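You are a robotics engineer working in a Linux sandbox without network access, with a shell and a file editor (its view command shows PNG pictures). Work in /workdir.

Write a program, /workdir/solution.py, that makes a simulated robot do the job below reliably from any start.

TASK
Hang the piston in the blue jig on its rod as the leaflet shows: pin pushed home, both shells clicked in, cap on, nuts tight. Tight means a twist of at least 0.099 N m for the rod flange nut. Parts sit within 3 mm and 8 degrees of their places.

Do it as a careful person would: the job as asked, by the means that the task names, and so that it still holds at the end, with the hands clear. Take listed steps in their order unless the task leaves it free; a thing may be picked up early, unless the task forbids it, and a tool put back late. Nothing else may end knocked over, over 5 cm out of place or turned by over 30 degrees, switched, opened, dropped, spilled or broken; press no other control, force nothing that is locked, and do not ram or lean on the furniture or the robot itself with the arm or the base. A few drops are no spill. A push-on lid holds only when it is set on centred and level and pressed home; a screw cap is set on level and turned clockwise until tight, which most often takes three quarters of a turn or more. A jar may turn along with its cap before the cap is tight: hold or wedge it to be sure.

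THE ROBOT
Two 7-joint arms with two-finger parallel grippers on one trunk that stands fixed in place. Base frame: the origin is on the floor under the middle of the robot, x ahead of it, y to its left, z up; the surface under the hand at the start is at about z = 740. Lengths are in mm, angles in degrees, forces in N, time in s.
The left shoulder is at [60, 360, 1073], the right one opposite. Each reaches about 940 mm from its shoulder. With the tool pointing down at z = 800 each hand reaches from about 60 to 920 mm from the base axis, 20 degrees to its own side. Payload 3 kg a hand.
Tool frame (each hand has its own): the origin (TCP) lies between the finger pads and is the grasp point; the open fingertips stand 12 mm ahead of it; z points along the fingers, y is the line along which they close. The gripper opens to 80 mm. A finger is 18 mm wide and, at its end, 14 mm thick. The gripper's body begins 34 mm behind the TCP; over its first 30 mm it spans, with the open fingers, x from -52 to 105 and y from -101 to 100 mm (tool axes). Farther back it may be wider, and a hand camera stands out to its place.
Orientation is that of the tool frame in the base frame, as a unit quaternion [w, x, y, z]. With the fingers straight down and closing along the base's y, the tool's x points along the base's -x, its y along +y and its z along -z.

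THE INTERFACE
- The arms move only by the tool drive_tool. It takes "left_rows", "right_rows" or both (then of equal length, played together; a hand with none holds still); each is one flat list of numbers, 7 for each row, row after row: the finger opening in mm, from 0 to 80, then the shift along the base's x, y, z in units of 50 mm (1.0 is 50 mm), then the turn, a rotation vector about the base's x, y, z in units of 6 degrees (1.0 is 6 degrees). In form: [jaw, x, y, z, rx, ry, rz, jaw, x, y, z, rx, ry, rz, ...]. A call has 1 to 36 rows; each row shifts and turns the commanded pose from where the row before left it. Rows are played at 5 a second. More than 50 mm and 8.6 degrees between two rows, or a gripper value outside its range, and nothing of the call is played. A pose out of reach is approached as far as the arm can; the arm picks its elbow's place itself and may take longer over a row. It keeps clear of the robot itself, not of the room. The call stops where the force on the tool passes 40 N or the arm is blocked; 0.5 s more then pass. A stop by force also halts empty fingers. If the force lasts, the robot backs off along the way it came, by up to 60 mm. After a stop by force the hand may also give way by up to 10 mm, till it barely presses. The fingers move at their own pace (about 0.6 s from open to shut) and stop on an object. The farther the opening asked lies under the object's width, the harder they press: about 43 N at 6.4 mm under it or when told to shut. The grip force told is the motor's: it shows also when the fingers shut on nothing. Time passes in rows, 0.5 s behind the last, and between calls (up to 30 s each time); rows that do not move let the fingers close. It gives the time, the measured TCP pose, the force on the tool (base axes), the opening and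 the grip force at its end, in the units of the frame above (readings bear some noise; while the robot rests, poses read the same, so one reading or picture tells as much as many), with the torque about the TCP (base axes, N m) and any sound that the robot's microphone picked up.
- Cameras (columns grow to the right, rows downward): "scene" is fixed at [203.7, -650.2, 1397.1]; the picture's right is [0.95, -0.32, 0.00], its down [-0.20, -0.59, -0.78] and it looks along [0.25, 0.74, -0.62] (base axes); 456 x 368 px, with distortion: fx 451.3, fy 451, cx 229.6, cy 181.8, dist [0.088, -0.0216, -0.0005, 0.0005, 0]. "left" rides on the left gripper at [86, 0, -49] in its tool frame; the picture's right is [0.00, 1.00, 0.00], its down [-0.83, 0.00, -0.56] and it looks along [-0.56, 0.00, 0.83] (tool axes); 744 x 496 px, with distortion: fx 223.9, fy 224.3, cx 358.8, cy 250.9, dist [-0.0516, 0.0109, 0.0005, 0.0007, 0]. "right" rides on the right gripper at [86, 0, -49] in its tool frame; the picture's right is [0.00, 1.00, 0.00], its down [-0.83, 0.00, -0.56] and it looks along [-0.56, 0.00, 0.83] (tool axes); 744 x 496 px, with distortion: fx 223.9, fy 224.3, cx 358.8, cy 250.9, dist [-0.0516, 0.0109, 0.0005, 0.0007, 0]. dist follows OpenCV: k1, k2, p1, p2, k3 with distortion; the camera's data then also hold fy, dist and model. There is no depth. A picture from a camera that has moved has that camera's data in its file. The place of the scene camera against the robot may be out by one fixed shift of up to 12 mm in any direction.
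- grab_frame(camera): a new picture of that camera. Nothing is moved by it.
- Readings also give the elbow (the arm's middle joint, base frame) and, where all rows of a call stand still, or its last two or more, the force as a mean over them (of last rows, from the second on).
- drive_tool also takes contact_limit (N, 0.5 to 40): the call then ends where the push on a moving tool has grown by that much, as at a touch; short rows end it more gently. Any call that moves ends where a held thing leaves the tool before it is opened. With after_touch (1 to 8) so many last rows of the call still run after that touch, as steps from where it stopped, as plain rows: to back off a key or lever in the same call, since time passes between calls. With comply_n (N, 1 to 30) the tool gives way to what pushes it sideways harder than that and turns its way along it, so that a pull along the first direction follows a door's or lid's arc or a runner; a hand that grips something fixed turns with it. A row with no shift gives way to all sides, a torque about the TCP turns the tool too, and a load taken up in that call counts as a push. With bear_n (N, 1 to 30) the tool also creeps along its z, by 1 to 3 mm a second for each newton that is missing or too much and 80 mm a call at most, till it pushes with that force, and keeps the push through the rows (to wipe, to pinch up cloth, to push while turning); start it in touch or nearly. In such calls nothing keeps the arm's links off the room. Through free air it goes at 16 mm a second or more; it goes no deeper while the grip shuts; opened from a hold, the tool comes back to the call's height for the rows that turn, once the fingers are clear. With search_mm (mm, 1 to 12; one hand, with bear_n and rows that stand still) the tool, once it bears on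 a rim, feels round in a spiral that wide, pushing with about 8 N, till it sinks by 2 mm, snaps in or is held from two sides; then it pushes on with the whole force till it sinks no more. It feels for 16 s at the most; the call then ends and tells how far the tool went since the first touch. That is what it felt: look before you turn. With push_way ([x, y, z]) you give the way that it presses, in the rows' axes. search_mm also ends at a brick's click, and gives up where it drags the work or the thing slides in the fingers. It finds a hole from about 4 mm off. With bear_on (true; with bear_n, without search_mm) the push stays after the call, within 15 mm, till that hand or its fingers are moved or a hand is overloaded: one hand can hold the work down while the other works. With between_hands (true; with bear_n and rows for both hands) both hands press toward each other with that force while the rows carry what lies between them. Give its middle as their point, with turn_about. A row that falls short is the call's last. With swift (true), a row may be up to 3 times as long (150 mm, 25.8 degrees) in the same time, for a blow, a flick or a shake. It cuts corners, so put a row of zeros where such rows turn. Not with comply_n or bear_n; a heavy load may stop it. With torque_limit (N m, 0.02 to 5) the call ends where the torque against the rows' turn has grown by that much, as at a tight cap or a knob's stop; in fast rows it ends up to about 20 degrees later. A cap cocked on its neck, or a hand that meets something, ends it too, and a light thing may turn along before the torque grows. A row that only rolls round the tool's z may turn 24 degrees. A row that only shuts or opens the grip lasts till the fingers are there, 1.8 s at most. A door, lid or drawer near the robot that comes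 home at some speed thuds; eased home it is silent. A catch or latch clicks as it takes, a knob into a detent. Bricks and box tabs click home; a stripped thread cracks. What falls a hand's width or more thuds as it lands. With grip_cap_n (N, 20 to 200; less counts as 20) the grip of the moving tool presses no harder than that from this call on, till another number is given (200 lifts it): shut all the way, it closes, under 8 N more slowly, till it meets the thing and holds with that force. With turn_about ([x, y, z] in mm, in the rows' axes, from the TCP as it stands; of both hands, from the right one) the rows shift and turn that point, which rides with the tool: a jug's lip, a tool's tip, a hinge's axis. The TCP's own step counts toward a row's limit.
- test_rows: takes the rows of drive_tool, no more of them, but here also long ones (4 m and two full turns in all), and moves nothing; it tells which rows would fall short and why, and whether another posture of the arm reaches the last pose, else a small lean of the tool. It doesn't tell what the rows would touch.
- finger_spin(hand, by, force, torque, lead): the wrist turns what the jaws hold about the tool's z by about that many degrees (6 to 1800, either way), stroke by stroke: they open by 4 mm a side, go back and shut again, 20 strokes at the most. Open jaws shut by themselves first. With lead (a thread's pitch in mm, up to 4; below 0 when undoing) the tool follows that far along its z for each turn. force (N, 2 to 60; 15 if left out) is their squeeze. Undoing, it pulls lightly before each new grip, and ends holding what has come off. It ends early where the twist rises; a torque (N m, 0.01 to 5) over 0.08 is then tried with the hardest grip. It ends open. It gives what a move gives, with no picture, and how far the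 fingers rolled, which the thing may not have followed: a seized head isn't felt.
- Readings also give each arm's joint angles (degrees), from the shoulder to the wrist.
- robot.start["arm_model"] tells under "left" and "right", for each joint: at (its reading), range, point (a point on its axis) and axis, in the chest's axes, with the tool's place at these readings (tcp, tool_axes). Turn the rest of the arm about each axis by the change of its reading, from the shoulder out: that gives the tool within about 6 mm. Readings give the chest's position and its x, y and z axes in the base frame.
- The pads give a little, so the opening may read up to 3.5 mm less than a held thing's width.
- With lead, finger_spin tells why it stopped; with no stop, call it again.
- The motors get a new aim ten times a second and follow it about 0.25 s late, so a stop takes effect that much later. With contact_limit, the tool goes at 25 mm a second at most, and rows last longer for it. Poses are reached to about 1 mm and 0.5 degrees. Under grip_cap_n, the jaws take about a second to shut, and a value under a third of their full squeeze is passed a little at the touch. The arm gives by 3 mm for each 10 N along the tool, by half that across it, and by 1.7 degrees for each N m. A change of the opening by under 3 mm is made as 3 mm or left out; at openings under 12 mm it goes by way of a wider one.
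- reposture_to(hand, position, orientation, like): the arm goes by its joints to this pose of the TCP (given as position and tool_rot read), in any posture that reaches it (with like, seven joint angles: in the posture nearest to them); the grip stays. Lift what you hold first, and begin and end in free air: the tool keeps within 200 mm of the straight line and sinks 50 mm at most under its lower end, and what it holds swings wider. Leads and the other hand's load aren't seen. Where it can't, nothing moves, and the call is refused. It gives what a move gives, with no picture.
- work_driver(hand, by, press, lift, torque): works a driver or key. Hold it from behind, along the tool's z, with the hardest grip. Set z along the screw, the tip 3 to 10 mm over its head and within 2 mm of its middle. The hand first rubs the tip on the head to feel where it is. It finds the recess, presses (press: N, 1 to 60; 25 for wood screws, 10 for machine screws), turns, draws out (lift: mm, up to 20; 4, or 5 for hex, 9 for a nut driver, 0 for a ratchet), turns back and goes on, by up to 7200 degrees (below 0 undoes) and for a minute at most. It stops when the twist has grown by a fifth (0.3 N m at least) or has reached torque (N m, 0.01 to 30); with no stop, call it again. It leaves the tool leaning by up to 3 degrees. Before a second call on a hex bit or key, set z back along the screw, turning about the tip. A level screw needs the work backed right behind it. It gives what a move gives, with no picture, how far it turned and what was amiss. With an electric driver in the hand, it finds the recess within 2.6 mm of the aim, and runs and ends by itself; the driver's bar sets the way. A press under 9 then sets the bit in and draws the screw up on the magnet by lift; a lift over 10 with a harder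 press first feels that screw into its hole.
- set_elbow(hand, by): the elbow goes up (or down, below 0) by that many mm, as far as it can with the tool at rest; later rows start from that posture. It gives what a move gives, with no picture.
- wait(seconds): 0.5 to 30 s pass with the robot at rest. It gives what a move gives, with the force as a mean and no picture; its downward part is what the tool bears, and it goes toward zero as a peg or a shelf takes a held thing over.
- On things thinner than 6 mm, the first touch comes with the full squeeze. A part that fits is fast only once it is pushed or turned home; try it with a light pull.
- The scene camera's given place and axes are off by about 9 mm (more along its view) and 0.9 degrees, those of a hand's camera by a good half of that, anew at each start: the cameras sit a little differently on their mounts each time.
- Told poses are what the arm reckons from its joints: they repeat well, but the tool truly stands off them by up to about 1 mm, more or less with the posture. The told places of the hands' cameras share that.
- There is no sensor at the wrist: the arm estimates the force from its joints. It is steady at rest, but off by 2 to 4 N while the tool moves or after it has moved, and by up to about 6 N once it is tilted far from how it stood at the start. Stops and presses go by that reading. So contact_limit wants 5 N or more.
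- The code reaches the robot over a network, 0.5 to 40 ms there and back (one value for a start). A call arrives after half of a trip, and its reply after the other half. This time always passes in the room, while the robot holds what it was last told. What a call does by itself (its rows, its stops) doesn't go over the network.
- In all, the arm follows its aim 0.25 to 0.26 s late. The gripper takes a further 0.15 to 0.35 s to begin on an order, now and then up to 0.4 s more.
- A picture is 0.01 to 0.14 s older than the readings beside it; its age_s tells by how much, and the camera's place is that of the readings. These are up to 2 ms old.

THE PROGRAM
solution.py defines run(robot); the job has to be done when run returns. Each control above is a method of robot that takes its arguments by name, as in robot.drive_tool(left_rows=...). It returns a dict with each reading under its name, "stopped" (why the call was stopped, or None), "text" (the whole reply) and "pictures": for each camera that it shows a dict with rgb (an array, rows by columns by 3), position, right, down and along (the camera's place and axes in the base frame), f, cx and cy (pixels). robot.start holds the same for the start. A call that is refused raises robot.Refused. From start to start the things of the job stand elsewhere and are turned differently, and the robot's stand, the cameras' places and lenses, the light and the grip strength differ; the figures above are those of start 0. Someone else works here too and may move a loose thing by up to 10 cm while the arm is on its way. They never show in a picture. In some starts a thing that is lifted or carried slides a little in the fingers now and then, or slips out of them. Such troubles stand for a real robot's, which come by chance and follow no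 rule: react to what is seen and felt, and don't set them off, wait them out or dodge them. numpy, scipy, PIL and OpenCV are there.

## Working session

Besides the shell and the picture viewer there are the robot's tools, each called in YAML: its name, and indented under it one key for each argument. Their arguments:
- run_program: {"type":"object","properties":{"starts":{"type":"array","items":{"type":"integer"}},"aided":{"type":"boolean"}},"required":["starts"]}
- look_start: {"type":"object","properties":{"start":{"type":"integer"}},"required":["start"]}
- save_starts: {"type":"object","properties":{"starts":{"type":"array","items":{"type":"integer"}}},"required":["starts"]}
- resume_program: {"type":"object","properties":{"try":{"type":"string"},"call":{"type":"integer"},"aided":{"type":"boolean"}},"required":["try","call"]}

Start 0 reads:
time: 0.0
left_position: [494.8, 236.2, 1044.3]
left_tool_rot: [0.0, 0.0, 1.0, 0.0]
left_wrist_force: [0.0, 0.0, 0.0]
left_ft_torque: [0.0, 0.0, 0.0]
left_width: 80.0
left_grasp_force: 0.0
left_joint angles: [7.1, -14.8, 8.5, 138.9, 2.6, 55.7, 13.8]
left_elbow: [57.1, 348.2, 1399.0]
right_position: [631.8, -177.3, 1013.9]
right_tool_rot: [0.0, 0.0, 1.0, 0.0]
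right_wrist_force: [0.0, 0.0, 0.0]
right_ft_torque: [0.0, 0.0, 0.0]
right_width: 80.0
right_grasp_force: 0.1
right_joint angles: [13.8, 12.1, 4.1, 111.5, -1.0, 56.4, 18.4]
right_elbow: [201.1, -318.9, 1364.9]
chest position: [-0.1, -0.0, 1073.0]
chest axes: [[1.0, 0.0, 0.0], [0.0, 1.0, 0.0], [0.0, 0.0, 1.0]]
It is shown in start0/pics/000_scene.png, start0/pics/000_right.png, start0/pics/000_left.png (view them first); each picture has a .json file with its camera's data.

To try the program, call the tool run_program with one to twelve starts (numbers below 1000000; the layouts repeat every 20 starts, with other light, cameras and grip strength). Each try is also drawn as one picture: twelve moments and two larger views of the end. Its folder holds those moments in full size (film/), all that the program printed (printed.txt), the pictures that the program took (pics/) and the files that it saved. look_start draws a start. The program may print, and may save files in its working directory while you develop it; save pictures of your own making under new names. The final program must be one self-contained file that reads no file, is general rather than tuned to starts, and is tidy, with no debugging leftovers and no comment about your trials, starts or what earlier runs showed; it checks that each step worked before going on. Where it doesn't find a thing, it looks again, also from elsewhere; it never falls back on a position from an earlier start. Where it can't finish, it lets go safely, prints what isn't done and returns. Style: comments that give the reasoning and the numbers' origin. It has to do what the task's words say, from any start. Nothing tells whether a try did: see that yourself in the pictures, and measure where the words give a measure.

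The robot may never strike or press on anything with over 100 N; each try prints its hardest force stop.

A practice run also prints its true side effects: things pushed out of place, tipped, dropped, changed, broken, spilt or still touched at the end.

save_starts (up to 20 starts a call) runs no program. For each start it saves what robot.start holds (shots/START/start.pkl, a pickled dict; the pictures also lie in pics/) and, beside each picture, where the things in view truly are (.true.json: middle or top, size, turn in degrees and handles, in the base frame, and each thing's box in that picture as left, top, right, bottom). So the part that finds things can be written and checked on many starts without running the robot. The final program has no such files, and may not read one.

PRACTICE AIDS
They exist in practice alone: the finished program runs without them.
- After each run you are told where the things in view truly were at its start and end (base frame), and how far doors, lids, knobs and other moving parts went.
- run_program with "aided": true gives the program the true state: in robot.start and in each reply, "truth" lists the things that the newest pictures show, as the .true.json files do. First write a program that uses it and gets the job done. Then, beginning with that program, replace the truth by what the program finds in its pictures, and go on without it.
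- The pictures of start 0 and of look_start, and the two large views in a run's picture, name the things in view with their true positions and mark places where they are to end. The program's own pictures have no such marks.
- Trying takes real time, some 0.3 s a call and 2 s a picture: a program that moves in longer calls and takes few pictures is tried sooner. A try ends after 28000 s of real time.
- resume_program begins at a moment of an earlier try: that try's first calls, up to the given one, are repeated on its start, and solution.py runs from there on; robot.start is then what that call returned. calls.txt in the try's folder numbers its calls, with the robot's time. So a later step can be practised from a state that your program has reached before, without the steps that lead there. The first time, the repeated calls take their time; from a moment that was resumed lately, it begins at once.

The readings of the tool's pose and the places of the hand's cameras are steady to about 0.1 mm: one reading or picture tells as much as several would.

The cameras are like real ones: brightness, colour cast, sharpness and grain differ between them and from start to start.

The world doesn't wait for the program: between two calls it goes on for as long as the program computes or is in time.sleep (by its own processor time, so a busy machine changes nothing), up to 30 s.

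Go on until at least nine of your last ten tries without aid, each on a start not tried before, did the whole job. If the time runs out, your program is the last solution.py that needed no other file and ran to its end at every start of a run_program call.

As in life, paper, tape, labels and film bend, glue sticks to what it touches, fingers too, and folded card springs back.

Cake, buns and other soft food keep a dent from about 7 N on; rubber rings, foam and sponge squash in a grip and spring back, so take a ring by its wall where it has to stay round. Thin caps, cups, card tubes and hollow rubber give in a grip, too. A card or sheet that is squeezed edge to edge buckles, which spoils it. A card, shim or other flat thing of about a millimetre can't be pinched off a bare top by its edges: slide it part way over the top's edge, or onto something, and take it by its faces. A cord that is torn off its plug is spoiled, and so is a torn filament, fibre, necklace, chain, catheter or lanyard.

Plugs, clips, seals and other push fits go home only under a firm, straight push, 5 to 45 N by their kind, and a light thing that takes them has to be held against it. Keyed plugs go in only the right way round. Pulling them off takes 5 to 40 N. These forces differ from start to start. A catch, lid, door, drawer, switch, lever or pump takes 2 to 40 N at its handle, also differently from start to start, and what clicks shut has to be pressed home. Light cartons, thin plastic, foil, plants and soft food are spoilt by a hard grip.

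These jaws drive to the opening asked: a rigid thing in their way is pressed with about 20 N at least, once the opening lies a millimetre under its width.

```bash
cd /workdir; ls -laR . | head -50; nproc; free -g; python3 -c "import cv2, numpy, scipy; print(cv2.__version__, numpy.__version__, scipy.__version__)"; pip list 2>/dev/null
```

```text
.:
total 16
drwxr-xr-x  4 agent agent 4096 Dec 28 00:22 .
drwxr-xr-x 22 root  root  4096 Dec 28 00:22 ..
drwxr-xr-x  2 agent agent 4096 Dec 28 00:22 pics
drwxr-xr-x  3 agent agent 4096 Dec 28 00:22 start0

./pics:
total 8
drwxr-xr-x 2 agent agent 4096 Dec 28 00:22 .
drwxr-xr-x 4 agent agent 4096 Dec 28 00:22 ..

./start0:
total 12
drwxr-xr-x 3 agent agent 4096 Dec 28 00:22 .
drwxr-xr-x 4 agent agent 4096 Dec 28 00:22 ..
drwxr-xr-x 2 agent agent 4096 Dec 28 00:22 pics

./start0/pics:
total 1216
drwxr-xr-x 2 agent agent   4096 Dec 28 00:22 .
drwxr-xr-x 3 agent agent   4096 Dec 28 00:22 ..
-rw-r--r-- 1 agent agent    272 Jan  1  1970 000_left.json
-rw-r--r-- 1 agent agent 463485 Jan  1  1970 000_left.png
-rw-r--r-- 1 agent agent    269 Jan  1  1970 000_right.json
-rw-r--r-- 1 agent agent 497804 Jan  1  1970 000_right.png
-rw-r--r-- 1 agent agent    274 Jan  1  1970 000_scene.json
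-rw-r--r-- 1 agent agent 254980 Jan  1  1970 000_scene.png
2
               total        used        free      shared  buff/cache   available
Mem:               3           0           3           0           0           3
Swap:              0           0           0
4.12.0 2.3.5 1.16.1
```

View /workdir/start0/pics/000_scene.png

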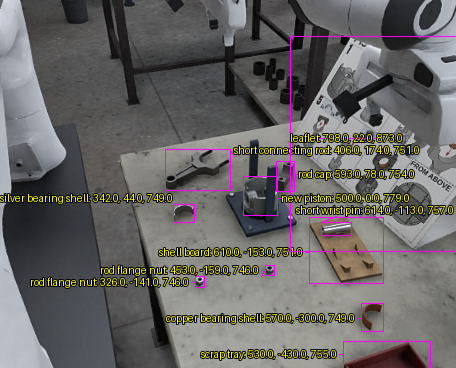

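View /workdir/start0/pics/000_right.png

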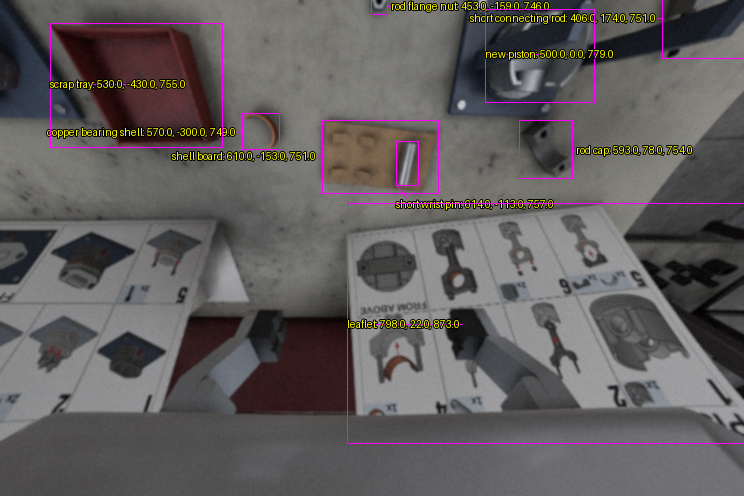

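View /workdir/start0/pics/000_left.png

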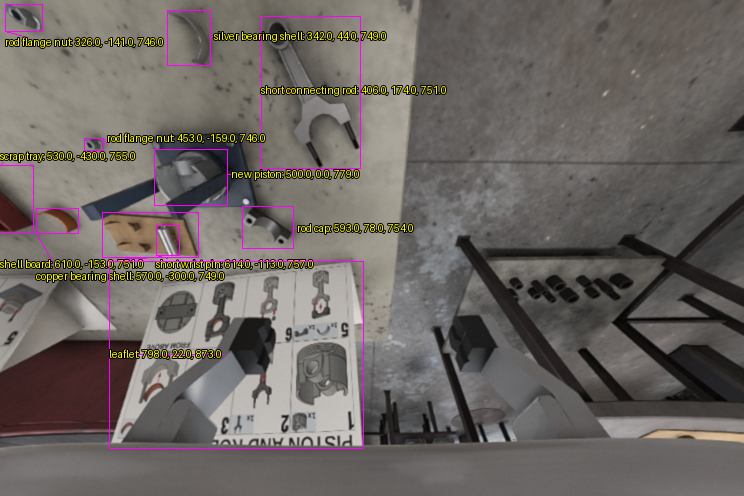

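save_starts:
  starts: [0,1,2,3,4,5,6,7,8,9,10,11,12,13,14,15,16,17,18,19]

```text
shots/0: start.pkl, pics/000_scene.true.json, pics/000_right.true.json, pics/000_left.true.json
shots/1: start.pkl, pics/000_scene.true.json, pics/000_right.true.json, pics/000_left.true.json
shots/2: start.pkl, pics/000_scene.true.json, pics/000_right.true.json, pics/000_left.true.json
shots/3: start.pkl, pics/000_scene.true.json, pics/000_right.true.json, pics/000_left.true.json
shots/4: start.pkl, pics/000_scene.true.json, pics/000_right.true.json, pics/000_left.true.json
shots/5: start.pkl, pics/000_scene.true.json, pics/000_right.true.json, pics/000_left.true.json
shots/6: start.pkl, pics/000_scene.true.json, pics/000_right.true.json, pics/000_left.true.json
shots/7: start.pkl, pics/000_scene.true.json, pics/000_right.true.json, pics/000_left.true.json
shots/8: start.pkl, pics/000_scene.true.json, pics/000_right.true.json, pics/000_left.true.json
shots/9: start.pkl, pics/000_scene.true.json, pics/000_right.true.json, pics/000_left.true.json
shots/10: start.pkl, pics/000_scene.true.json, pics/000_right.true.json, pics/000_left.true.json
shots/11: start.pkl, pics/000_scene.true.json, pics/000_right.true.json, pics/000_left.true.json
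shots/12: start.pkl, pics/000_scene.true.json, pics/000_right.true.json, pics/000_left.true.json
shots/13: start.pkl, pics/000_scene.true.json, pics/000_right.true.json, pics/000_left.true.json
shots/14: start.pkl, pics/000_scene.true.json, pics/000_right.true.json, pics/000_left.true.json
shots/15: start.pkl, pics/000_scene.true.json, pics/000_right.true.json, pics/000_left.true.json
shots/16: start.pkl, pics/000_scene.true.json, pics/000_right.true.json, pics/000_left.true.json
shots/17: start.pkl, pics/000_scene.true.json, pics/000_right.true.json, pics/000_left.true.json
shots/18: start.pkl, pics/000_scene.true.json, pics/000_right.true.json, pics/000_left.true.json
shots/19: start.pkl, pics/000_scene.true.json, pics/000_right.true.json, pics/000_left.true.json
```

```bash
cd /workdir; cat start0/pics/*.json; ls -R shots | head -40
```

```text
{"position": [409.0, 236.3, 1094.2], "right": [0.0013, 1.0, 0.0005], "down": [0.8259, -0.0014, 0.5638], "along": [0.5638, -0.0003, -0.8259], "f": 223.9, "cx": 358.8, "cy": 250.9, "fy": 224.3, "dist": [-0.0516, 0.0109, 0.0005, 0.0007, 0], "model": "radial", "age_s": 0.049}{"position": [546.8, -177.5, 1062.6], "right": [0.0013, 1.0, 0.0009], "down": [0.8261, -0.0016, 0.5635], "along": [0.5635, 0.0, -0.8261], "f": 223.9, "cx": 358.8, "cy": 250.9, "fy": 224.3, "dist": [-0.0516, 0.0109, 0.0005, 0.0007, 0], "model": "radial", "age_s": 0.045}{"position": [203.7, -650.2, 1397.1], "right": [0.9461, -0.3239, 0.0], "down": [-0.2021, -0.5904, -0.7814], "along": [0.2531, 0.7393, -0.624], "f": 451.3, "cx": 229.6, "cy": 181.8, "fy": 451.0, "dist": [0.088, -0.0216, -0.0005, 0.0005, 0], "model": "radial", "age_s": 0.054}shots:
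0
1
10
11
12
13
14
15
16
17
18
19
2
3
4
5
6
7
8
9

shots/0:
pics
start.pkl

shots/0/pics:
000_left.json
000_left.png
000_left.true.json
000_right.json
000_right.png
000_right.true.json
000_scene.json
000_scene.png
000_scene.true.json

shots/1:
pics
start.pkl
```

```bash
cd /workdir; cat shots/0/pics/000_scene.true.json; echo; cat shots/0/pics/000_right.true.json; echo; python3 -c "
import pickle
d=pickle.load(open('shots/0/start.pkl','rb'))
for k,v in d.items():
    if k=='pictures':
        for c,p in v.items():
            print(c,{a:(b if a!='rgb' else b.shape) for a,b in p.items()})
    else: print(k,v)
"
```

```text
{"time_s": 0.0, "things": [{"name": "short connecting rod", "centre": [406.0, 174.0, 751.0], "size": [22.0, 77.0, 164.0], "yaw": -149.0, "tilt": 90, "foot_top_z": [740.0, 762.0], "box": [165, 149, 230, 190]}, {"name": "short wrist pin", "centre": [614.0, -113.0, 757.0], "size": [18.0, 18.0, 56.0], "yaw": -96.0, "tilt": 90, "foot_top_z": [748.0, 766.0], "box": [321, 222, 351, 235]}, {"name": "rod cap", "centre": [593.0, 78.0, 754.0], "size": [22.0, 77.0, 28.0], "yaw": -42.0, "tilt": 0, "foot_top_z": [740.0, 768.0], "box": [276, 161, 294, 191]}, {"name": "copper bearing shell", "centre": [570.0, -300.0, 749.0], "size": [18.0, 45.0, 22.0], "yaw": 143.0, "tilt": 90, "foot_top_z": [740.0, 758.0], "box": [361, 303, 383, 331]}, {"name": "silver bearing shell", "centre": [342.0, 44.0, 749.0], "size": [18.0, 45.0, 22.0], "yaw": 119.0, "tilt": 90, "foot_top_z": [740.0, 758.0], "box": [173, 204, 194, 222]}, {"name": "rod flange nut", "centre": [326.0, -141.0, 746.0], "size": [13.0, 15.0, 12.0], "yaw": -169.0, "tilt": 0, "foot_top_z": [740.0, 752.0], "box": [195, 276, 204, 287]}, {"name": "rod flange nut", "centre": [453.0, -159.0, 746.0], "size": [13.0, 15.0, 12.0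], "yaw": -152.0, "tilt": 0, "foot_top_z": [740.0, 752.0], "box": [265, 265, 274, 275]}, {"name": "shell board", "centre": [610.0, -153.0, 751.0], "size": [80.0, 150.0, 22.0], "yaw": 174.0, "tilt": 0, "foot_top_z": [740.0, 762.0], "box": [309, 217, 383, 283]}, {"name": "leaflet", "centre": [798.0, 22.0, 873.0], "size": [420.0, 193.0, 265.0], "yaw": -82.0, "tilt": 0, "foot_top_z": [740.0, 1005.0], "box": [290, 36, 462, 251]}, {"name": "new piston", "centre": [500.0, 0.0, 779.0], "size": [72.0, 72.0, 54.0], "yaw": -180.0, "tilt": 0, "foot_top_z": [752.0, 806.0], "box": [243, 176, 277, 215]}, {"name": "scrap tray", "centre": [530.0, -430.0, 755.0], "size": [120.0, 110.0, 30.0], "yaw": -90.0, "tilt": 0, "foot_top_z": [740.0, 770.0], "box": [343, 341, 430, 372]}]}
{"time_s": 0.0, "things": [{"name": "short connecting rod", "centre": [406.0, 174.0, 751.0], "size": [22.0, 77.0, 164.0], "yaw": -149.0, "tilt": 90, "foot_top_z": [740.0, 762.0], "box": [662, -24, 769, 58]}, {"name": "short wrist pin", "centre": [614.0, -113.0, 757.0], "size": [18.0, 18.0, 56.0], "yaw": -96.0, "tilt": 90, "foot_top_z": [748.0, 766.0], "box": [396, 141, 418, 185]}, {"name": "rod cap", "centre": [593.0, 78.0, 754.0], "size": [22.0, 77.0, 28.0], "yaw": -42.0, "tilt": 0, "foot_top_z": [740.0, 768.0], "box": [519, 120, 572, 178]}, {"name": "copper bearing shell", "centre": [570.0, -300.0, 749.0], "size": [18.0, 45.0, 22.0], "yaw": 143.0, "tilt": 90, "foot_top_z": [740.0, 758.0], "box": [242, 113, 279, 149]}, {"name": "silver bearing shell", "centre": [342.0, 44.0, 749.0], "size": [18.0, 45.0, 22.0], "yaw": 119.0, "tilt": 90, "foot_top_z": [740.0, 758.0]}, {"name": "rod flange nut", "centre": [326.0, -141.0, 746.0], "size": [13.0, 15.0, 12.0], "yaw": -169.0, "tilt": 0, "foot_top_z": [740.0, 752.0]}, {"name":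 "rod flange nut", "centre": [453.0, -159.0, 746.0], "size": [13.0, 15.0, 12.0], "yaw": -152.0, "tilt": 0, "foot_top_z": [740.0, 752.0], "box": [371, -9, 387, 14]}, {"name": "shell board", "centre": [610.0, -153.0, 751.0], "size": [80.0, 150.0, 22.0], "yaw": 174.0, "tilt": 0, "foot_top_z": [740.0, 762.0], "box": [322, 120, 438, 193]}, {"name": "leaflet", "centre": [798.0, 22.0, 873.0], "size": [420.0, 193.0, 265.0], "yaw": -82.0, "tilt": 0, "foot_top_z": [740.0, 1005.0], "box": [347, 203, 756, 443]}, {"name": "new piston", "centre": [500.0, 0.0, 779.0], "size": [72.0, 72.0, 54.0], "yaw": -180.0, "tilt": 0, "foot_top_z": [752.0, 806.0], "box": [485, 9, 594, 102]}, {"name": "scrap tray", "centre": [530.0, -430.0, 755.0], "size": [120.0, 110.0, 30.0], "yaw": -90.0, "tilt": 0, "foot_top_z": [740.0, 770.0], "box": [50, 23, 222, 147]}]}
stopped None
text time: 0.0
left_position: [494.8, 236.2, 1044.3]
left_tool_rot: [0.0, 0.0, 1.0, 0.0]
left_wrist_force: [0.0, 0.0, 0.0]
left_ft_torque: [0.0, 0.0, 0.0]
left_width: 80.0
left_grasp_force: 0.0
left_joint angles: [7.1, -14.8, 8.5, 138.9, 2.6, 55.7, 13.8]
left_elbow: [57.1, 348.2, 1399.0]
right_position: [631.8, -177.3, 1013.9]
right_tool_rot: [0.0, 0.0, 1.0, 0.0]
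right_wrist_force: [0.0, 0.0, 0.0]
right_ft_torque: [0.0, 0.0, 0.0]
right_width: 80.0
right_grasp_force: 0.1
right_joint angles: [13.8, 12.1, 4.1, 111.5, -1.0, 56.4, 18.4]
right_elbow: [201.1, -318.9, 1364.9]
chest position: [-0.1, -0.0, 1073.0]
chest axes: [[1.0, 0.0, 0.0], [0.0, 1.0, 0.0], [0.0, 0.0, 1.0]]
time 0.0
left_position [494.8, 236.2, 1044.3]
left_tool_rot [0.0, 0.0, 1.0, 0.0]
left_wrist_force [0.0, 0.0, 0.0]
left_ft_torque [0.0, 0.0, 0.0]
left_width 80.0
left_grasp_force 0.0
left_joint angles [7.1, -14.8, 8.5, 138.9, 2.6, 55.7, 13.8]
left_elbow [57.1, 348.2, 1399.0]
right_position [631.8, -177.3, 1013.9]
right_tool_rot [0.0, 0.0, 1.0, 0.0]
right_wrist_force [0.0, 0.0, 0.0]
right_ft_torque [0.0, 0.0, 0.0]
right_width 80.0
right_grasp_force 0.1
right_joint angles [13.8, 12.1, 4.1, 111.5, -1.0, 56.4, 18.4]
right_elbow [201.1, -318.9, 1364.9]
chest position [-0.1, -0.0, 1073.0]
chest axes [[1.0, 0.0, 0.0], [0.0, 1.0, 0.0], [0.0, 0.0, 1.0]]
scene {'position': array([ 203.7, -650.2, 1397.1]), 'right': array([ 0.9461, -0.3239,  0.    ]), 'down': array([-0.2021, -0.5904, -0.7814]), 'along': array([ 0.2531,  0.7393, -0.624 ]), 'f': 451.3, 'cx': 229.6, 'cy': 181.8, 'fy': 451.0, 'dist': array([ 0.088 , -0.0216, -0.0005,  0.0005,  0.    ]), 'model': 'radial', 'age_s': 0.054, 'rgb': (368, 456, 3)}
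right {'position': array([ 546.8, -177.5, 1062.6]), 'right': array([1.3e-03, 1.0e+00, 9.0e-04]), 'down': array([ 0.8261, -0.0016,  0.5635]), 'along': array([ 0.5635,  0.    , -0.8261]), 'f': 223.9, 'cx': 358.8, 'cy': 250.9, 'fy': 224.3, 'dist': array([-0.0516,  0.0109,  0.0005,  0.0007,  0.    ]), 'model': 'radial', 'age_s': 0.045, 'rgb': (496, 744, 3)}
left {'position': array([ 409. ,  236.3, 1094.2]), 'right': array([1.3e-03, 1.0e+00, 5.0e-04]), 'down': array([ 0.8259, -0.0014,  0.5638]), 'along': array([ 5.638e-01, -3.000e-04, -8.259e-01]), 'f': 223.9, 'cx': 358.8, 'cy': 250.9, 'fy': 224.3, 'dist': array([-0.0516,  0.0109,  0.0005,  0.0007,  0.    ]), 'model': 'radial', 'age_s': 0.049, 'rgb': (496, 744, 3)}
arm_model {'left': {'at': [7.12, -14.75, 8.48, 138.85, 2.6, 55.73, 13.84], 'range': [[-164.0, 164.0], [-99.0, 99.0], [-164.0, 164.0], [6.0, 174.0], [-164.0, 164.0], [-33.0, 179.0], [-209.0, 119.0]], 'point': [[60.0, 360.0, 0.0], [60.0, 360.0, 0.0], [-19.8, 370.0, 305.6], [57.0, 348.1, 326.4], [409.3, 257.4, 178.5], [409.3, 257.4, 178.5], [494.8, 236.3, 71.5]], 'axis': [[0.0, 0.0, -1.0], [0.1239, 0.9923, 0.0], [0.2527, -0.0315, -0.967], [0.264, 0.9638, 0.0375], [-0.8027, 0.198, 0.5625], [0.2394, 0.9709, 0.0], [-0.0006, 0.0002, 1.0]], 'slides': [False, False, False, False, False, False, False], 'tcp': [494.9, 236.3, -28.5], 'tool_axes': [[-1.0, 0.0001, -0.0006], [0.0001, 1.0, -0.0002], [0.0006, -0.0002, -1.0]]}, 'right': {'at': [13.81, 12.11, 4.13, 111.53, -1.03, 56.37, 18.41], 'range': [[-164.0, 164.0], [-99.0, 99.0], [-164.0, 164.0], [6.0, 174.0], [-164.0, 164.0], [-33.0, 179.0], [-209.0, 119.0]], 'point': [[60.0, -360.0, 0.0], [60.0, -360.0, 0.0], [124.4, -344.2, 309.0], [201.1, -319.2, 291.7], [548.3, -205.1, 147.8], [548.3, -205.1, 147.8], [631.8, -177.3, 40.9]],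 'axis': [[0.0, 0.0, 1.0], [-0.2387, 0.9711, 0.0], [0.2038, 0.0501, 0.9777], [-0.3064, 0.9518, 0.0151], [0.7902, 0.2632, -0.5535], [-0.3159, 0.9488, 0.0002], [0.0002, 0.0003, -1.0]], 'slides': [False, False, False, False, False, False, False], 'tcp': [631.9, -177.3, -59.1], 'tool_axes': [[-1.0, -0.0001, -0.0002], [-0.0001, 1.0, 0.0003], [0.0002, 0.0003, -1.0]]}}
```

```bash
cd /workdir; mkdir -p dev; cat > dev/lay.py <<'E'
import json,glob
for s in range(20):
    T={}
    for c in ['scene','right','left']:
        d=json.load(open(f'shots/{s}/pics/000_{c}.true.json'))
        n=0
        for t in d['things']:
            k=(t['name'],tuple(t['centre']))
            T.setdefault(k,t)
    print('---',s)
    for k,t in T.items():
        print('  ',t['name'],t['centre'],t['size'],t['yaw'],t['tilt'],{a:b for a,b in t.items() if a not in('name','centre','size','yaw','tilt','box','foot_top_z')} or '')
E
python3 dev/lay.py | sed 's/\.0//g' | head -130
```

```text
--- 0
   short connecting rod [406, 174, 751] [22, 77, 164] -149 90 
   short wrist pin [614, -113, 757] [18, 18, 56] -96 90 
   rod cap [593, 78, 754] [22, 77, 28] -42 0 
   copper bearing shell [570, -300, 749] [18, 45, 22] 143 90 
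   silver bearing shell [342, 44, 749] [18, 45, 22] 119 90 
   rod flange nut [326, -141, 746] [13, 15, 12] -169 0 
   rod flange nut [453, -159, 746] [13, 15, 12] -152 0 
   shell board [610, -153, 751] [80, 150, 22] 174 0 
   leaflet [798, 22, 873] [420, 193, 265] -82 0 
   new piston [500, 0, 779] [72, 72, 54] -180 0 
   scrap tray [530, -430, 755] [120, 110, 30] -90 0 
--- 1
   short connecting rod [677, 221, 751] [22, 77, 164] -164 90 
   short wrist pin [656, -84, 757] [18, 18, 56] -95 90 
   rod cap [517, -42, 754] [22, 77, 28] -2 0 
   copper bearing shell [526, -141, 749] [18, 45, 22] 108 90 
   silver bearing shell [473, -197, 749] [18, 45, 22] 134 90 
   rod flange nut [453, 111, 746] [13, 15, 12] -67 0 
   rod flange nut [785, -118, 746] [13, 15, 12] -13 0 
   shell board [652, -124, 751] [80, 150, 22] 175 0 
   scrap tray [680, -380, 755] [120, 110, 30] -90 0 
   new piston [650, 50, 779] [72, 72, 54] -180 0 
   wear plate [500, -495, 743] [110, 54, 6] -90 0 
--- 2
   short connecting rod [380, 157, 751] [22, 77, 164] -94 90 
   short wrist pin [414, -87, 757] [18, 18, 56] -83 90 
   rod cap [523, 169, 754] [22, 77, 28] -108 0 
   copper bearing shell [302, 68, 749] [18, 45, 22] -92 90 
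   silver bearing shell [559, -94, 749] [18, 45, 22] -49 90 
   rod flange nut [319, -184, 746] [13, 15, 12] 50 0 
   rod flange nut [336, -144, 746] [13, 15, 12] -173 0 
   shell board [419, -127, 751] [80, 150, 22] -173 0 
   leaflet [704, 46, 873] [420, 193, 265] -89 0 
   new piston [450, 50, 779] [72, 72, 54] -180 0 
   scrap tray [480, -380, 755] [120, 110, 30] -90 0 
--- 3
   short connecting rod [484, 82, 751] [22, 77, 164] 173 90 
   short wrist pin [487, -193, 757] [18, 18, 56] -89 90 
   rod cap [691, 184, 754] [22, 77, 28] 141 0 
   copper bearing shell [380, -230, 749] [18, 45, 22] 49 90 
   silver bearing shell [449, -66, 749] [18, 45, 22] 43 90 
   rod flange nut [566, -146, 746] [13, 15, 12] 52 0 
   rod flange nut [620, -97, 746] [13, 15, 12] -13 0 
   new piston [550, -50, 779] [72, 72, 54] -180 0 
   shell board [488, -233, 751] [80, 150, 22] -179 0 
   leaflet [807, -99, 873] [420, 193, 265] -97 0 
   scrap tray [580, -480, 755] [120, 110, 30] -90 0 
--- 4
   short connecting rod [735, 182, 751] [22, 77, 164] 177 90 
   short wrist pin [797, -171, 757] [18, 18, 56] -80 90 
   rod cap [599, 55, 754] [22, 77, 28] 35 0 
   copper bearing shell [794, -93, 749] [18, 45, 22] -74 90 
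   silver bearing shell [613, -184, 749] [18, 45, 22] 157 90 
   rod flange nut [719, -115, 746] [13, 15, 12] -93 0 
   rod flange nut [606, -129, 746] [13, 15, 12] 69 0 
   new piston [750, 0, 779] [72, 72, 54] -180 0 
   shell board [804, -211, 751] [80, 150, 22] -170 0 
   scrap tray [780, -430, 755] [120, 110, 30] -90 0 
   wear plate [600, -545, 743] [110, 54, 6] -90 0 
--- 5
   short connecting rod [481, 183, 751] [22, 77, 164] -163 90 
   short wrist pin [513, -53, 757] [18, 18, 56] -93 90 
   rod cap [630, 241, 754] [22, 77, 28] -7 0 
   copper bearing shell [579, -267, 749] [18, 45, 22] 9 90 
   silver bearing shell [355, -63, 749] [18, 45, 22] 59 90 
   rod flange nut [666, -12, 746] [13, 15, 12] 4 0 
   rod flange nut [614, 71, 746] [13, 15, 12] 126 0 
   shell board [510, -93, 751] [80, 150, 22] 177 0 
   new piston [550, 50, 779] [72, 72, 54] -180 0 
   scrap tray [580, -380, 755] [120, 110, 30] -90 0 
   leaflet [847, 18, 873] [420, 193, 265] -86 0 
--- 6
   short connecting rod [567, 246, 751] [22, 77, 164] -160 90 
   short wrist pin [618, -73, 757] [18, 18, 56] -71 90 
   rod cap [474, 336, 754] [22, 77, 28] 99 0 
   copper bearing shell [433, -2, 749] [18, 45, 22] 155 90 
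   silver bearing shell [597, -155, 755] [18, 45, 22] -143 101 
   rod flange nut [514, 70, 746] [13, 15, 12] 9 0 
   rod flange nut [392, -137, 746] [13, 15, 12] 13 0 
   shell board [631, -111, 751] [80, 150, 22] -161 0 
   new piston [600, 100, 779] [72, 72, 54] -180 0 
   scrap tray [630, -330, 755] [120, 110, 30] -90 0 
   wear plate [450, -445, 743] [110, 54, 6] -90 0 
   leaflet [848, 166, 873] [420, 193, 265] -80 0 
--- 7
   short connecting rod [428, 124, 751] [22, 77, 164] -173 90 
   short wrist pin [581, -165, 757] [18, 18, 56] -80 90 
   rod cap [604, 34, 754] [22, 77, 28] -76 0 
   copper bearing shell [517, -89, 749] [18, 45, 22] 87 90 
   silver bearing shell [431, -161, 749] [18, 45, 22] -68 90 
   rod flange nut [301, -154, 746] [13, 15, 12] 7 0 
   rod flange nut [445, -118, 746] [13, 15, 12] 153 0 
   new piston [500, 0, 779] [72, 72, 54] -180 0 
   shell board [588, -205, 751] [80, 150, 22] -170 0 
   scrap tray [530, -430, 755] [120, 110, 30] -90 0 
   leaflet [784, -10, 873] [420, 193, 265] -85 0 
   wear plate [350, -545, 743] [110, 54, 6] -90 0 
--- 8
   short connecting rod [618, 209, 751] [22, 77, 164] -164 90 
   short wrist pin [693, -170, 757] [18, 18, 56] -94 90 
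   rod cap [553, 25, 754] [22, 77, 28] 88 0 
   copper bearing shell [542, -203, 749] [18, 45, 22] 170 90 
   silver bearing shell [527, -39, 749] [18, 45, 22] 115 90 
   rod flange nut [739, 40, 746] [13, 15, 12] 95 0 
   rod flange nut [499, -189, 746] [13, 15, 12] 178 0 
   new piston [650, 0, 779] [72, 72, 54] -180 0 
   shell board [690, -210, 751] [80, 150, 22] 176 0 
   scrap tray [680, -430, 755] [120, 110, 30] -90 0 
--- 9
   short connecting rod [598, 123, 751] [22, 77, 164] 166 90 
   short wrist pin [617, -122, 757] [18, 18, 56] -93 90 
   rod cap [501, -24, 754] [22, 77, 28] 2 0 
   copper bearing shell [697, -161, 749] [18, 45, 22] 159 90 
   silver bearing shell [446, -138, 749] [18, 45, 22] 51 90 
   rod flange nut [455, -1, 746] [13, 15, 12] -5 0 
   rod flange nut [381, -27, 746] [13, 15, 12] -49 0 
   new piston [600, 0, 779] [72, 72, 54] -180 0 
   shell board [615, -162, 751] [80, 150, 22] 177 0 
   scrap tray [630, -430, 755] [120, 110, 30] -90 0 
--- 10
   short connecting rod [726, 175, 751] [22, 77, 164] -159 90 
   short wrist pin [656, -70, 757] [18, 18, 56] -79 90 
   rod cap [521, 277, 754] [22, 77, 28] 1 0 
   copper bearing shell [551, 8, 749] [18, 45, 22] 130 90 
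   silver bearing shell [779, -77, 749] [18, 45, 22] 17 90 
   rod flange nut [566, 179, 746] [13, 15, 12] 134 0 
   rod flange nut [673, -263, 746] [13, 15, 12] -161 0 
   shell board [663, -110, 751] [80, 150, 22] -169 0 
   new piston [700, 50, 779] [72, 72, 54] -180 0 
```

```bash
cd /workdir; cat > dev/mos.py <<'E'
import sys,cv2,numpy as np
ims=[cv2.imread(f'shots/{s}/pics/000_scene.png') for s in range(20)]
print([i.shape for i in ims])
rows=[np.hstack([cv2.resize(i,(456,368)) for i in ims[r*4:r*4+4]]) for r in range(5)]
cv2.imwrite('dev/mos.png',np.vstack(rows))
E
python3 dev/mos.py
```

```text
[(368, 456, 3), (368, 456, 3), (368, 456, 3), (368, 456, 3), (368, 456, 3), (368, 456, 3), (368, 456, 3), (368, 456, 3), (368, 456, 3), (368, 456, 3), (368, 456, 3), (368, 456, 3), (368, 456, 3), (368, 456, 3), (368, 456, 3), (368, 456, 3), (368, 456, 3), (368, 456, 3), (368, 456, 3), (368, 456, 3)]
```

View /workdir/dev/mos.png

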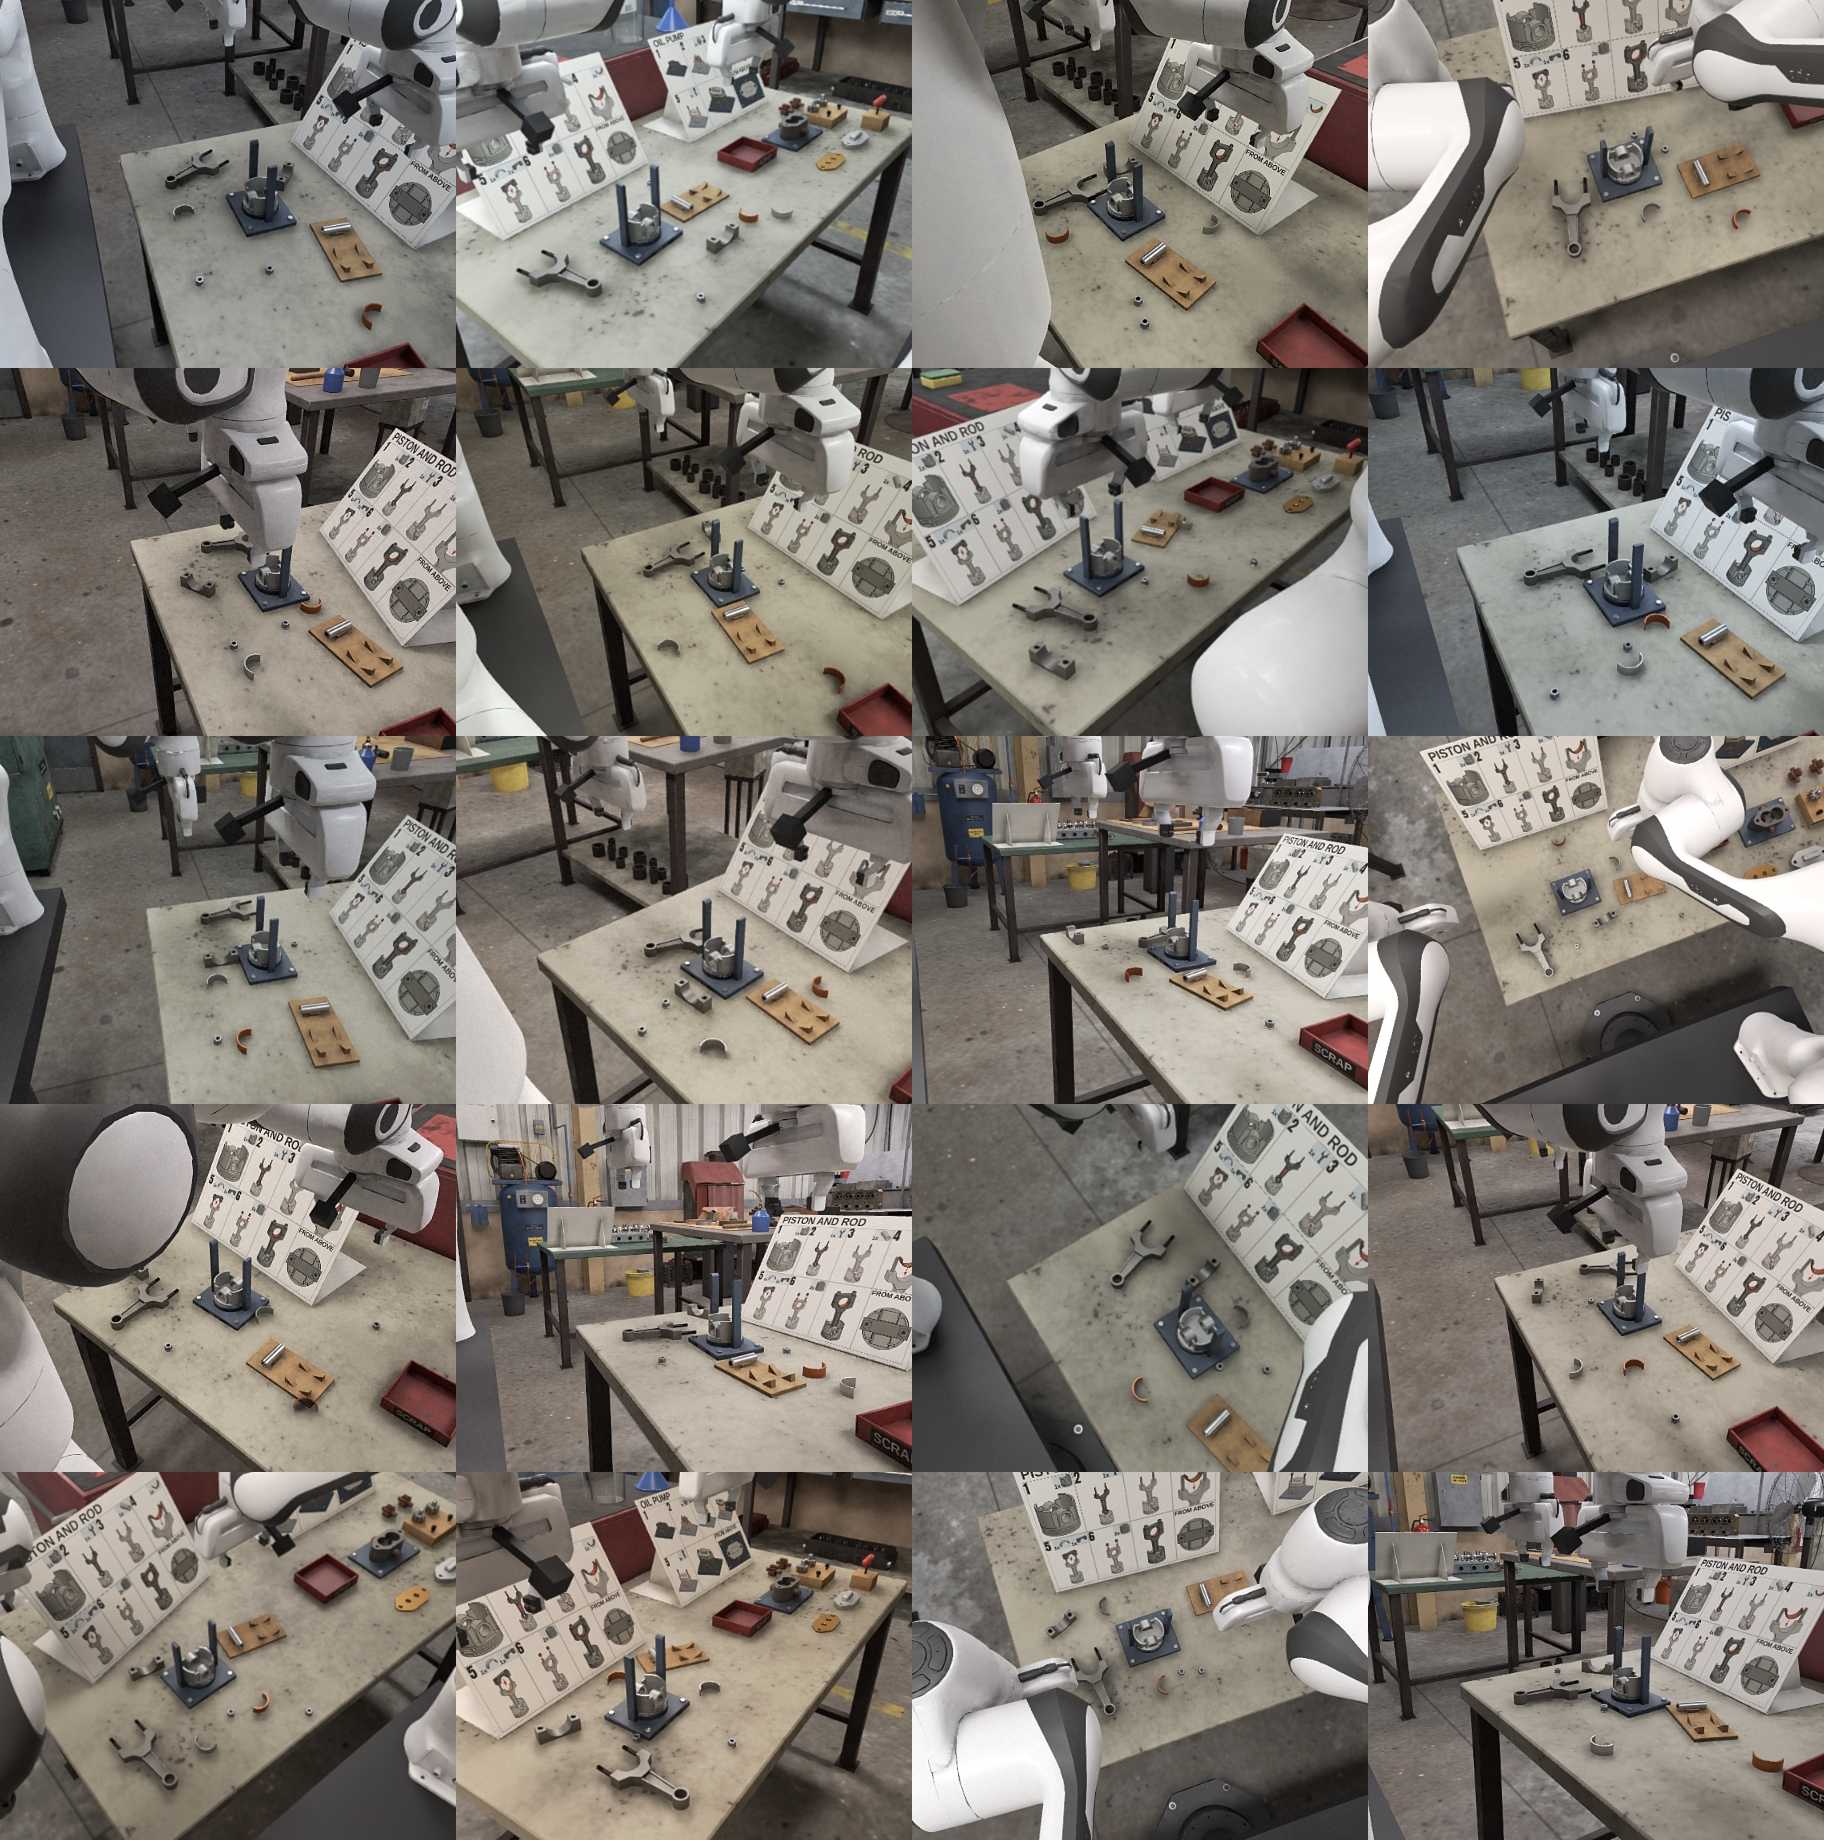

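```bash
cd /workdir; cat > dev/lay.py <<'E'
import json,glob,pickle
for s in range(20):
    T={}
    for c in ['scene','right','left']:
        d=json.load(open(f'shots/{s}/pics/000_{c}.true.json'))
        for t in d['things']:
            k=(t['name'],tuple(t['centre']))
            T.setdefault(k,t)
    P=[t for t in T.values() if t['name']=='new piston'][0]
    st=pickle.load(open(f'shots/{s}/start.pkl','rb'))
    o=f"{s:2d} P{P['centre']}{P['yaw']} "
    for nm,ab in [('short connecting rod','rod'),('short wrist pin','pin'),('rod cap','cap'),('copper bearing shell','cu'),('silver bearing shell','ag'),('rod flange nut','n'),('shell board','brd'),('leaflet','lf')]:
        for t in T.values():
            if t['name']==nm:
                o+=f"{ab}({t['centre'][0]-P['centre'][0]:.0f},{t['centre'][1]-P['centre'][1]:.0f};{t['yaw']:.0f}{'' if t['tilt'] in (0,90) else ' TILT %d z%d'%(t['tilt'],t['centre'][2])}) "
    print(o.replace('.0',''))
    print('      ',set(t['name'] for t in T.values())-{'short connecting rod','short wrist pin','rod cap','copper bearing shell','silver bearing shell','rod flange nut','shell board','leaflet','new piston','scrap tray','wear plate'} or '',st['left_position'],st['right_position'],st['left_tool_rot'],st['right_tool_rot'])
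E
python3 dev/lay.py
```

```text
 0 P[500, 0, 779]-180 rod(-94,174;-149) pin(114,-113;-96) cap(93,78;-42) cu(70,-300;143) ag(-158,44;119) n(-174,-141;-169) n(-47,-159;-152) brd(110,-153;174) lf(298,22;-82) 
        [494.8, 236.2, 1044.3] [631.8, -177.3, 1013.9] [0.0, 0.0, 1.0, 0.0] [0.0, 0.0, 1.0, 0.0]
 1 P[650, 50, 779]-180 rod(27,171;-164) pin(6,-134;-95) cap(-133,-92;-2) cu(-124,-191;108) ag(-177,-247;134) n(-197,61;-67) n(135,-168;-13) brd(2,-174;175) 
        [623.5, 312.9, 1039.8] [620.0, -238.4, 1015.5] [0.0, 0.0, 1.0, 0.0] [0.0, 0.0, 1.0, 0.0]
 2 P[450, 50, 779]-180 rod(-70,107;-94) pin(-36,-137;-83) cap(73,119;-108) cu(-148,18;-92) ag(109,-144;-49) n(-131,-234;50) n(-114,-194;-173) brd(-31,-177;-173) lf(254,-4;-89) 
        [503.2, 257.6, 1037.7] [530.7, -134.3, 1011.0] [0.0, 0.0, 1.0, 0.0] [0.0, 0.0, 1.0, 0.0]
 3 P[550, -50, 779]-180 rod(-66,132;173) pin(-63,-143;-89) cap(141,234;141) cu(-170,-180;49) ag(-101,-16;43) n(16,-96;52) n(70,-47;-13) brd(-62,-183;-179) lf(257,-49;-97) 
        [514.9, 223.5, 1071.2] [554.7, -176.0, 1013.2] [0.001, 0.0, 1.0, 0.0] [0.0, 0.0, 1.0, 0.0]
 4 P[750, 0, 779]-180 rod(-15,182;177) pin(47,-171;-80) cap(-151,55;35) cu(44,-93;-74) ag(-137,-184;157) n(-31,-115;-93) n(-144,-129;69) brd(54,-211;-170) 
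        [658.0, 191.2, 1014.6] [574.4, -215.4, 1033.5] [0.0, 0.0, 1.0, 0.0] [0.0, 0.0, 1.0, 0.0]
 5 P[550, 50, 779]-180 rod(-69,133;-163) pin(-37,-103;-93) cap(80,191;-7) cu(29,-317;9) ag(-195,-113;59) n(116,-62;4) n(64,21;126) brd(-40,-143;177) lf(297,-32;-86) 
        [529.3, 371.9, 1033.4] [517.0, -132.1, 1076.0] [0.0, 0.0, 1.0, 0.0] [0.0, 0.0, 1.0, 0.0]
 6 P[600, 100, 779]-180 rod(-33,146;-160) pin(18,-173;-71) cap(-126,236;99) cu(-167,-102;155) ag(-3,-255;-143 TILT 101 z755) n(-86,-30;9) n(-208,-237;13) brd(31,-211;-161) lf(248,66;-80) 
        [464.5, 240.5, 1012.8] [575.1, -132.5, 1006.3] [0.0, 0.0, 1.0, 0.0] [0.0, 0.0, 1.0, 0.0]
 7 P[500, 0, 779]-180 rod(-72,124;-173) pin(81,-165;-80) cap(104,34;-76) cu(17,-89;87) ag(-69,-161;-68) n(-199,-154;7) n(-55,-118;153) brd(88,-205;-170) lf(284,-10;-85) 
        [508.2, 155.8, 1006.9] [553.0, -261.9, 1026.4] [0.0, 0.0, 1.0, 0.0] [0.001, -0.001, 1.0, 0.0]
 8 P[650, 0, 779]-180 rod(-32,209;-164) pin(43,-170;-94) cap(-97,25;88) cu(-108,-203;170) ag(-123,-39;115) n(89,40;95) n(-151,-189;178) brd(40,-210;176) 
        [515.9, 217.6, 1010.1] [608.0, -224.4, 1089.8] [0.0, 0.0, 1.0, 0.0] [0.0, 0.0, 1.0, 0.0]
 9 P[600, 0, 779]-180 rod(-2,123;166) pin(17,-122;-93) cap(-99,-24;2) cu(97,-161;159) ag(-154,-138;51) n(-145,-1;-5) n(-219,-27;-49) brd(15,-162;177) 
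        [549.8, 275.0, 1008.0] [531.9, -245.3, 1093.6] [-0.001, 0.003, 1.0, 0.001] [0.0, -0.001, 1.0, 0.0]
10 P[700, 50, 779]-180 rod(26,125;-159) pin(-44,-120;-79) cap(-179,227;1) cu(-149,-42;130) ag(79,-127;17) n(-134,129;134) n(-27,-313;-161) brd(-37,-160;-169) 
        [561.0, 287.3, 1061.8] [502.9, -238.3, 1066.7] [0.0, 0.001, 1.0, 0.001] [0.0, 0.001, 1.0, 0.001]
11 P[650, 0, 779]-180 rod(-133,167;-164) pin(-48,-152;-95) cap(-109,-53;-170) cu(168,-7;-165) ag(46,-149;-61) n(-180,-279;-104) n(-156,54;77) brd(-52,-192;175) lf(320,19;-91) 
        [599.7, 323.2, 1092.8] [668.2, -204.5, 1033.4] [0.0, 0.0, 1.0, 0.0] [0.0, 0.0, 1.0, 0.0]
12 P[600, -100, 779]-180 rod(-135,139;-172) pin(-68,-167;-91) cap(-66,241;-3) cu(-112,-273;-148 TILT 124 z754) ag(13,-77;99) n(139,-275;9) n(-178,10;-164) brd(-69,-207;179) lf(225,54;-97) 
        [544.8, 244.5, 1018.4] [600.0, -345.2, 1067.8] [0.001, -0.001, 1.0, -0.001] [0.0, 0.0, 1.0, 0.0]
13 P[600, 0, 779]-180 rod(-99,130;180) pin(-33,-119;-83) cap(66,239;19) cu(67,-201;-72) ag(65,-270;148) n(91,-89;-165) n(-154,-26;-39) brd(-28,-159;-173) 
        [473.1, 223.9, 1083.4] [545.8, -265.1, 1042.4] [0.0, 0.0, 1.0, 0.0] [0.0, 0.0, 1.0, 0.0]
14 P[500, 0, 779]-180 rod(1,200;-154) pin(-67,-150;-81) cap(85,95;100) cu(-148,-26;176) ag(95,-18;-6) n(68,-124;-69) n(0,-73;-171) brd(-60,-189;-171) lf(263,74;-92) 
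        [536.3, 268.9, 1046.6] [590.4, -253.4, 1021.4] [0.0, 0.001, 1.0, 0.0] [-0.001, 0.0, 1.0, 0.0]
15 P[700, 50, 779]-180 rod(48,194;163) pin(69,-140;-84) cap(-168,176;-26) cu(-85,-160;105) ag(-189,-117;-18) n(-61,82;151) n(-80,-302;60) brd(74,-180;-174) 
        [605.9, 271.6, 1073.7] [547.0, -168.3, 1070.0] [0.0, 0.0, 1.0, 0.0] [0.001, 0.0, 1.0, 0.001]
16 P[500, -100, 779]-180 rod(-92,192;-170) pin(25,-127;-103) cap(86,76;-10) cu(-145,-58;-141) ag(-144,95;133) n(-219,-120;-15) n(-118,5;-172) brd(16,-166;167) lf(277,6;-75) 
        [661.4, 207.2, 1013.2] [496.7, -225.6, 1032.9] [0.0, 0.0, 1.0, 0.0] [0.0, 0.0, 1.0, 0.0]
17 P[650, 50, 779]-180 rod(-112,144;-176) pin(95,-149;-122) cap(94,141;156) cu(119,-47;-23) ag(-58,-125;-18) n(-180,-11;28) n(-34,75;76) brd(74,-183;148) lf(262,2;-90) 
        [582.7, 363.5, 1099.4] [627.5, -146.3, 1088.7] [0.0, 0.0, 1.0, 0.0] [0.0, 0.0, 1.0, 0.0]
18 P[650, 50, 779]-180 rod(-67,148;-167) pin(53,-167;-92) cap(98,187;24) cu(-120,8;98) ag(110,77;101) n(-104,-47;82) n(-118,-92;2) brd(51,-207;178) lf(266,-42;-94) 
        [527.0, 308.9, 1096.3] [547.1, -118.5, 1049.9] [0.0, 0.0, 1.0, 0.001] [0.0, 0.001, 1.0, 0.001]
19 P[650, -50, 779]-180 rod(-121,117;-178) pin(59,-115;-114) cap(55,196;-143) cu(6,-323;-134) ag(-177,-141;-154) n(-29,246;51) n(-72,-8;122) brd(43,-151;156) 
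        [542.2, 151.4, 1022.7] [478.3, -238.6, 1013.4] [0.0, 0.0, 1.0, 0.0] [0.0, 0.0, 1.0, 0.0]
```

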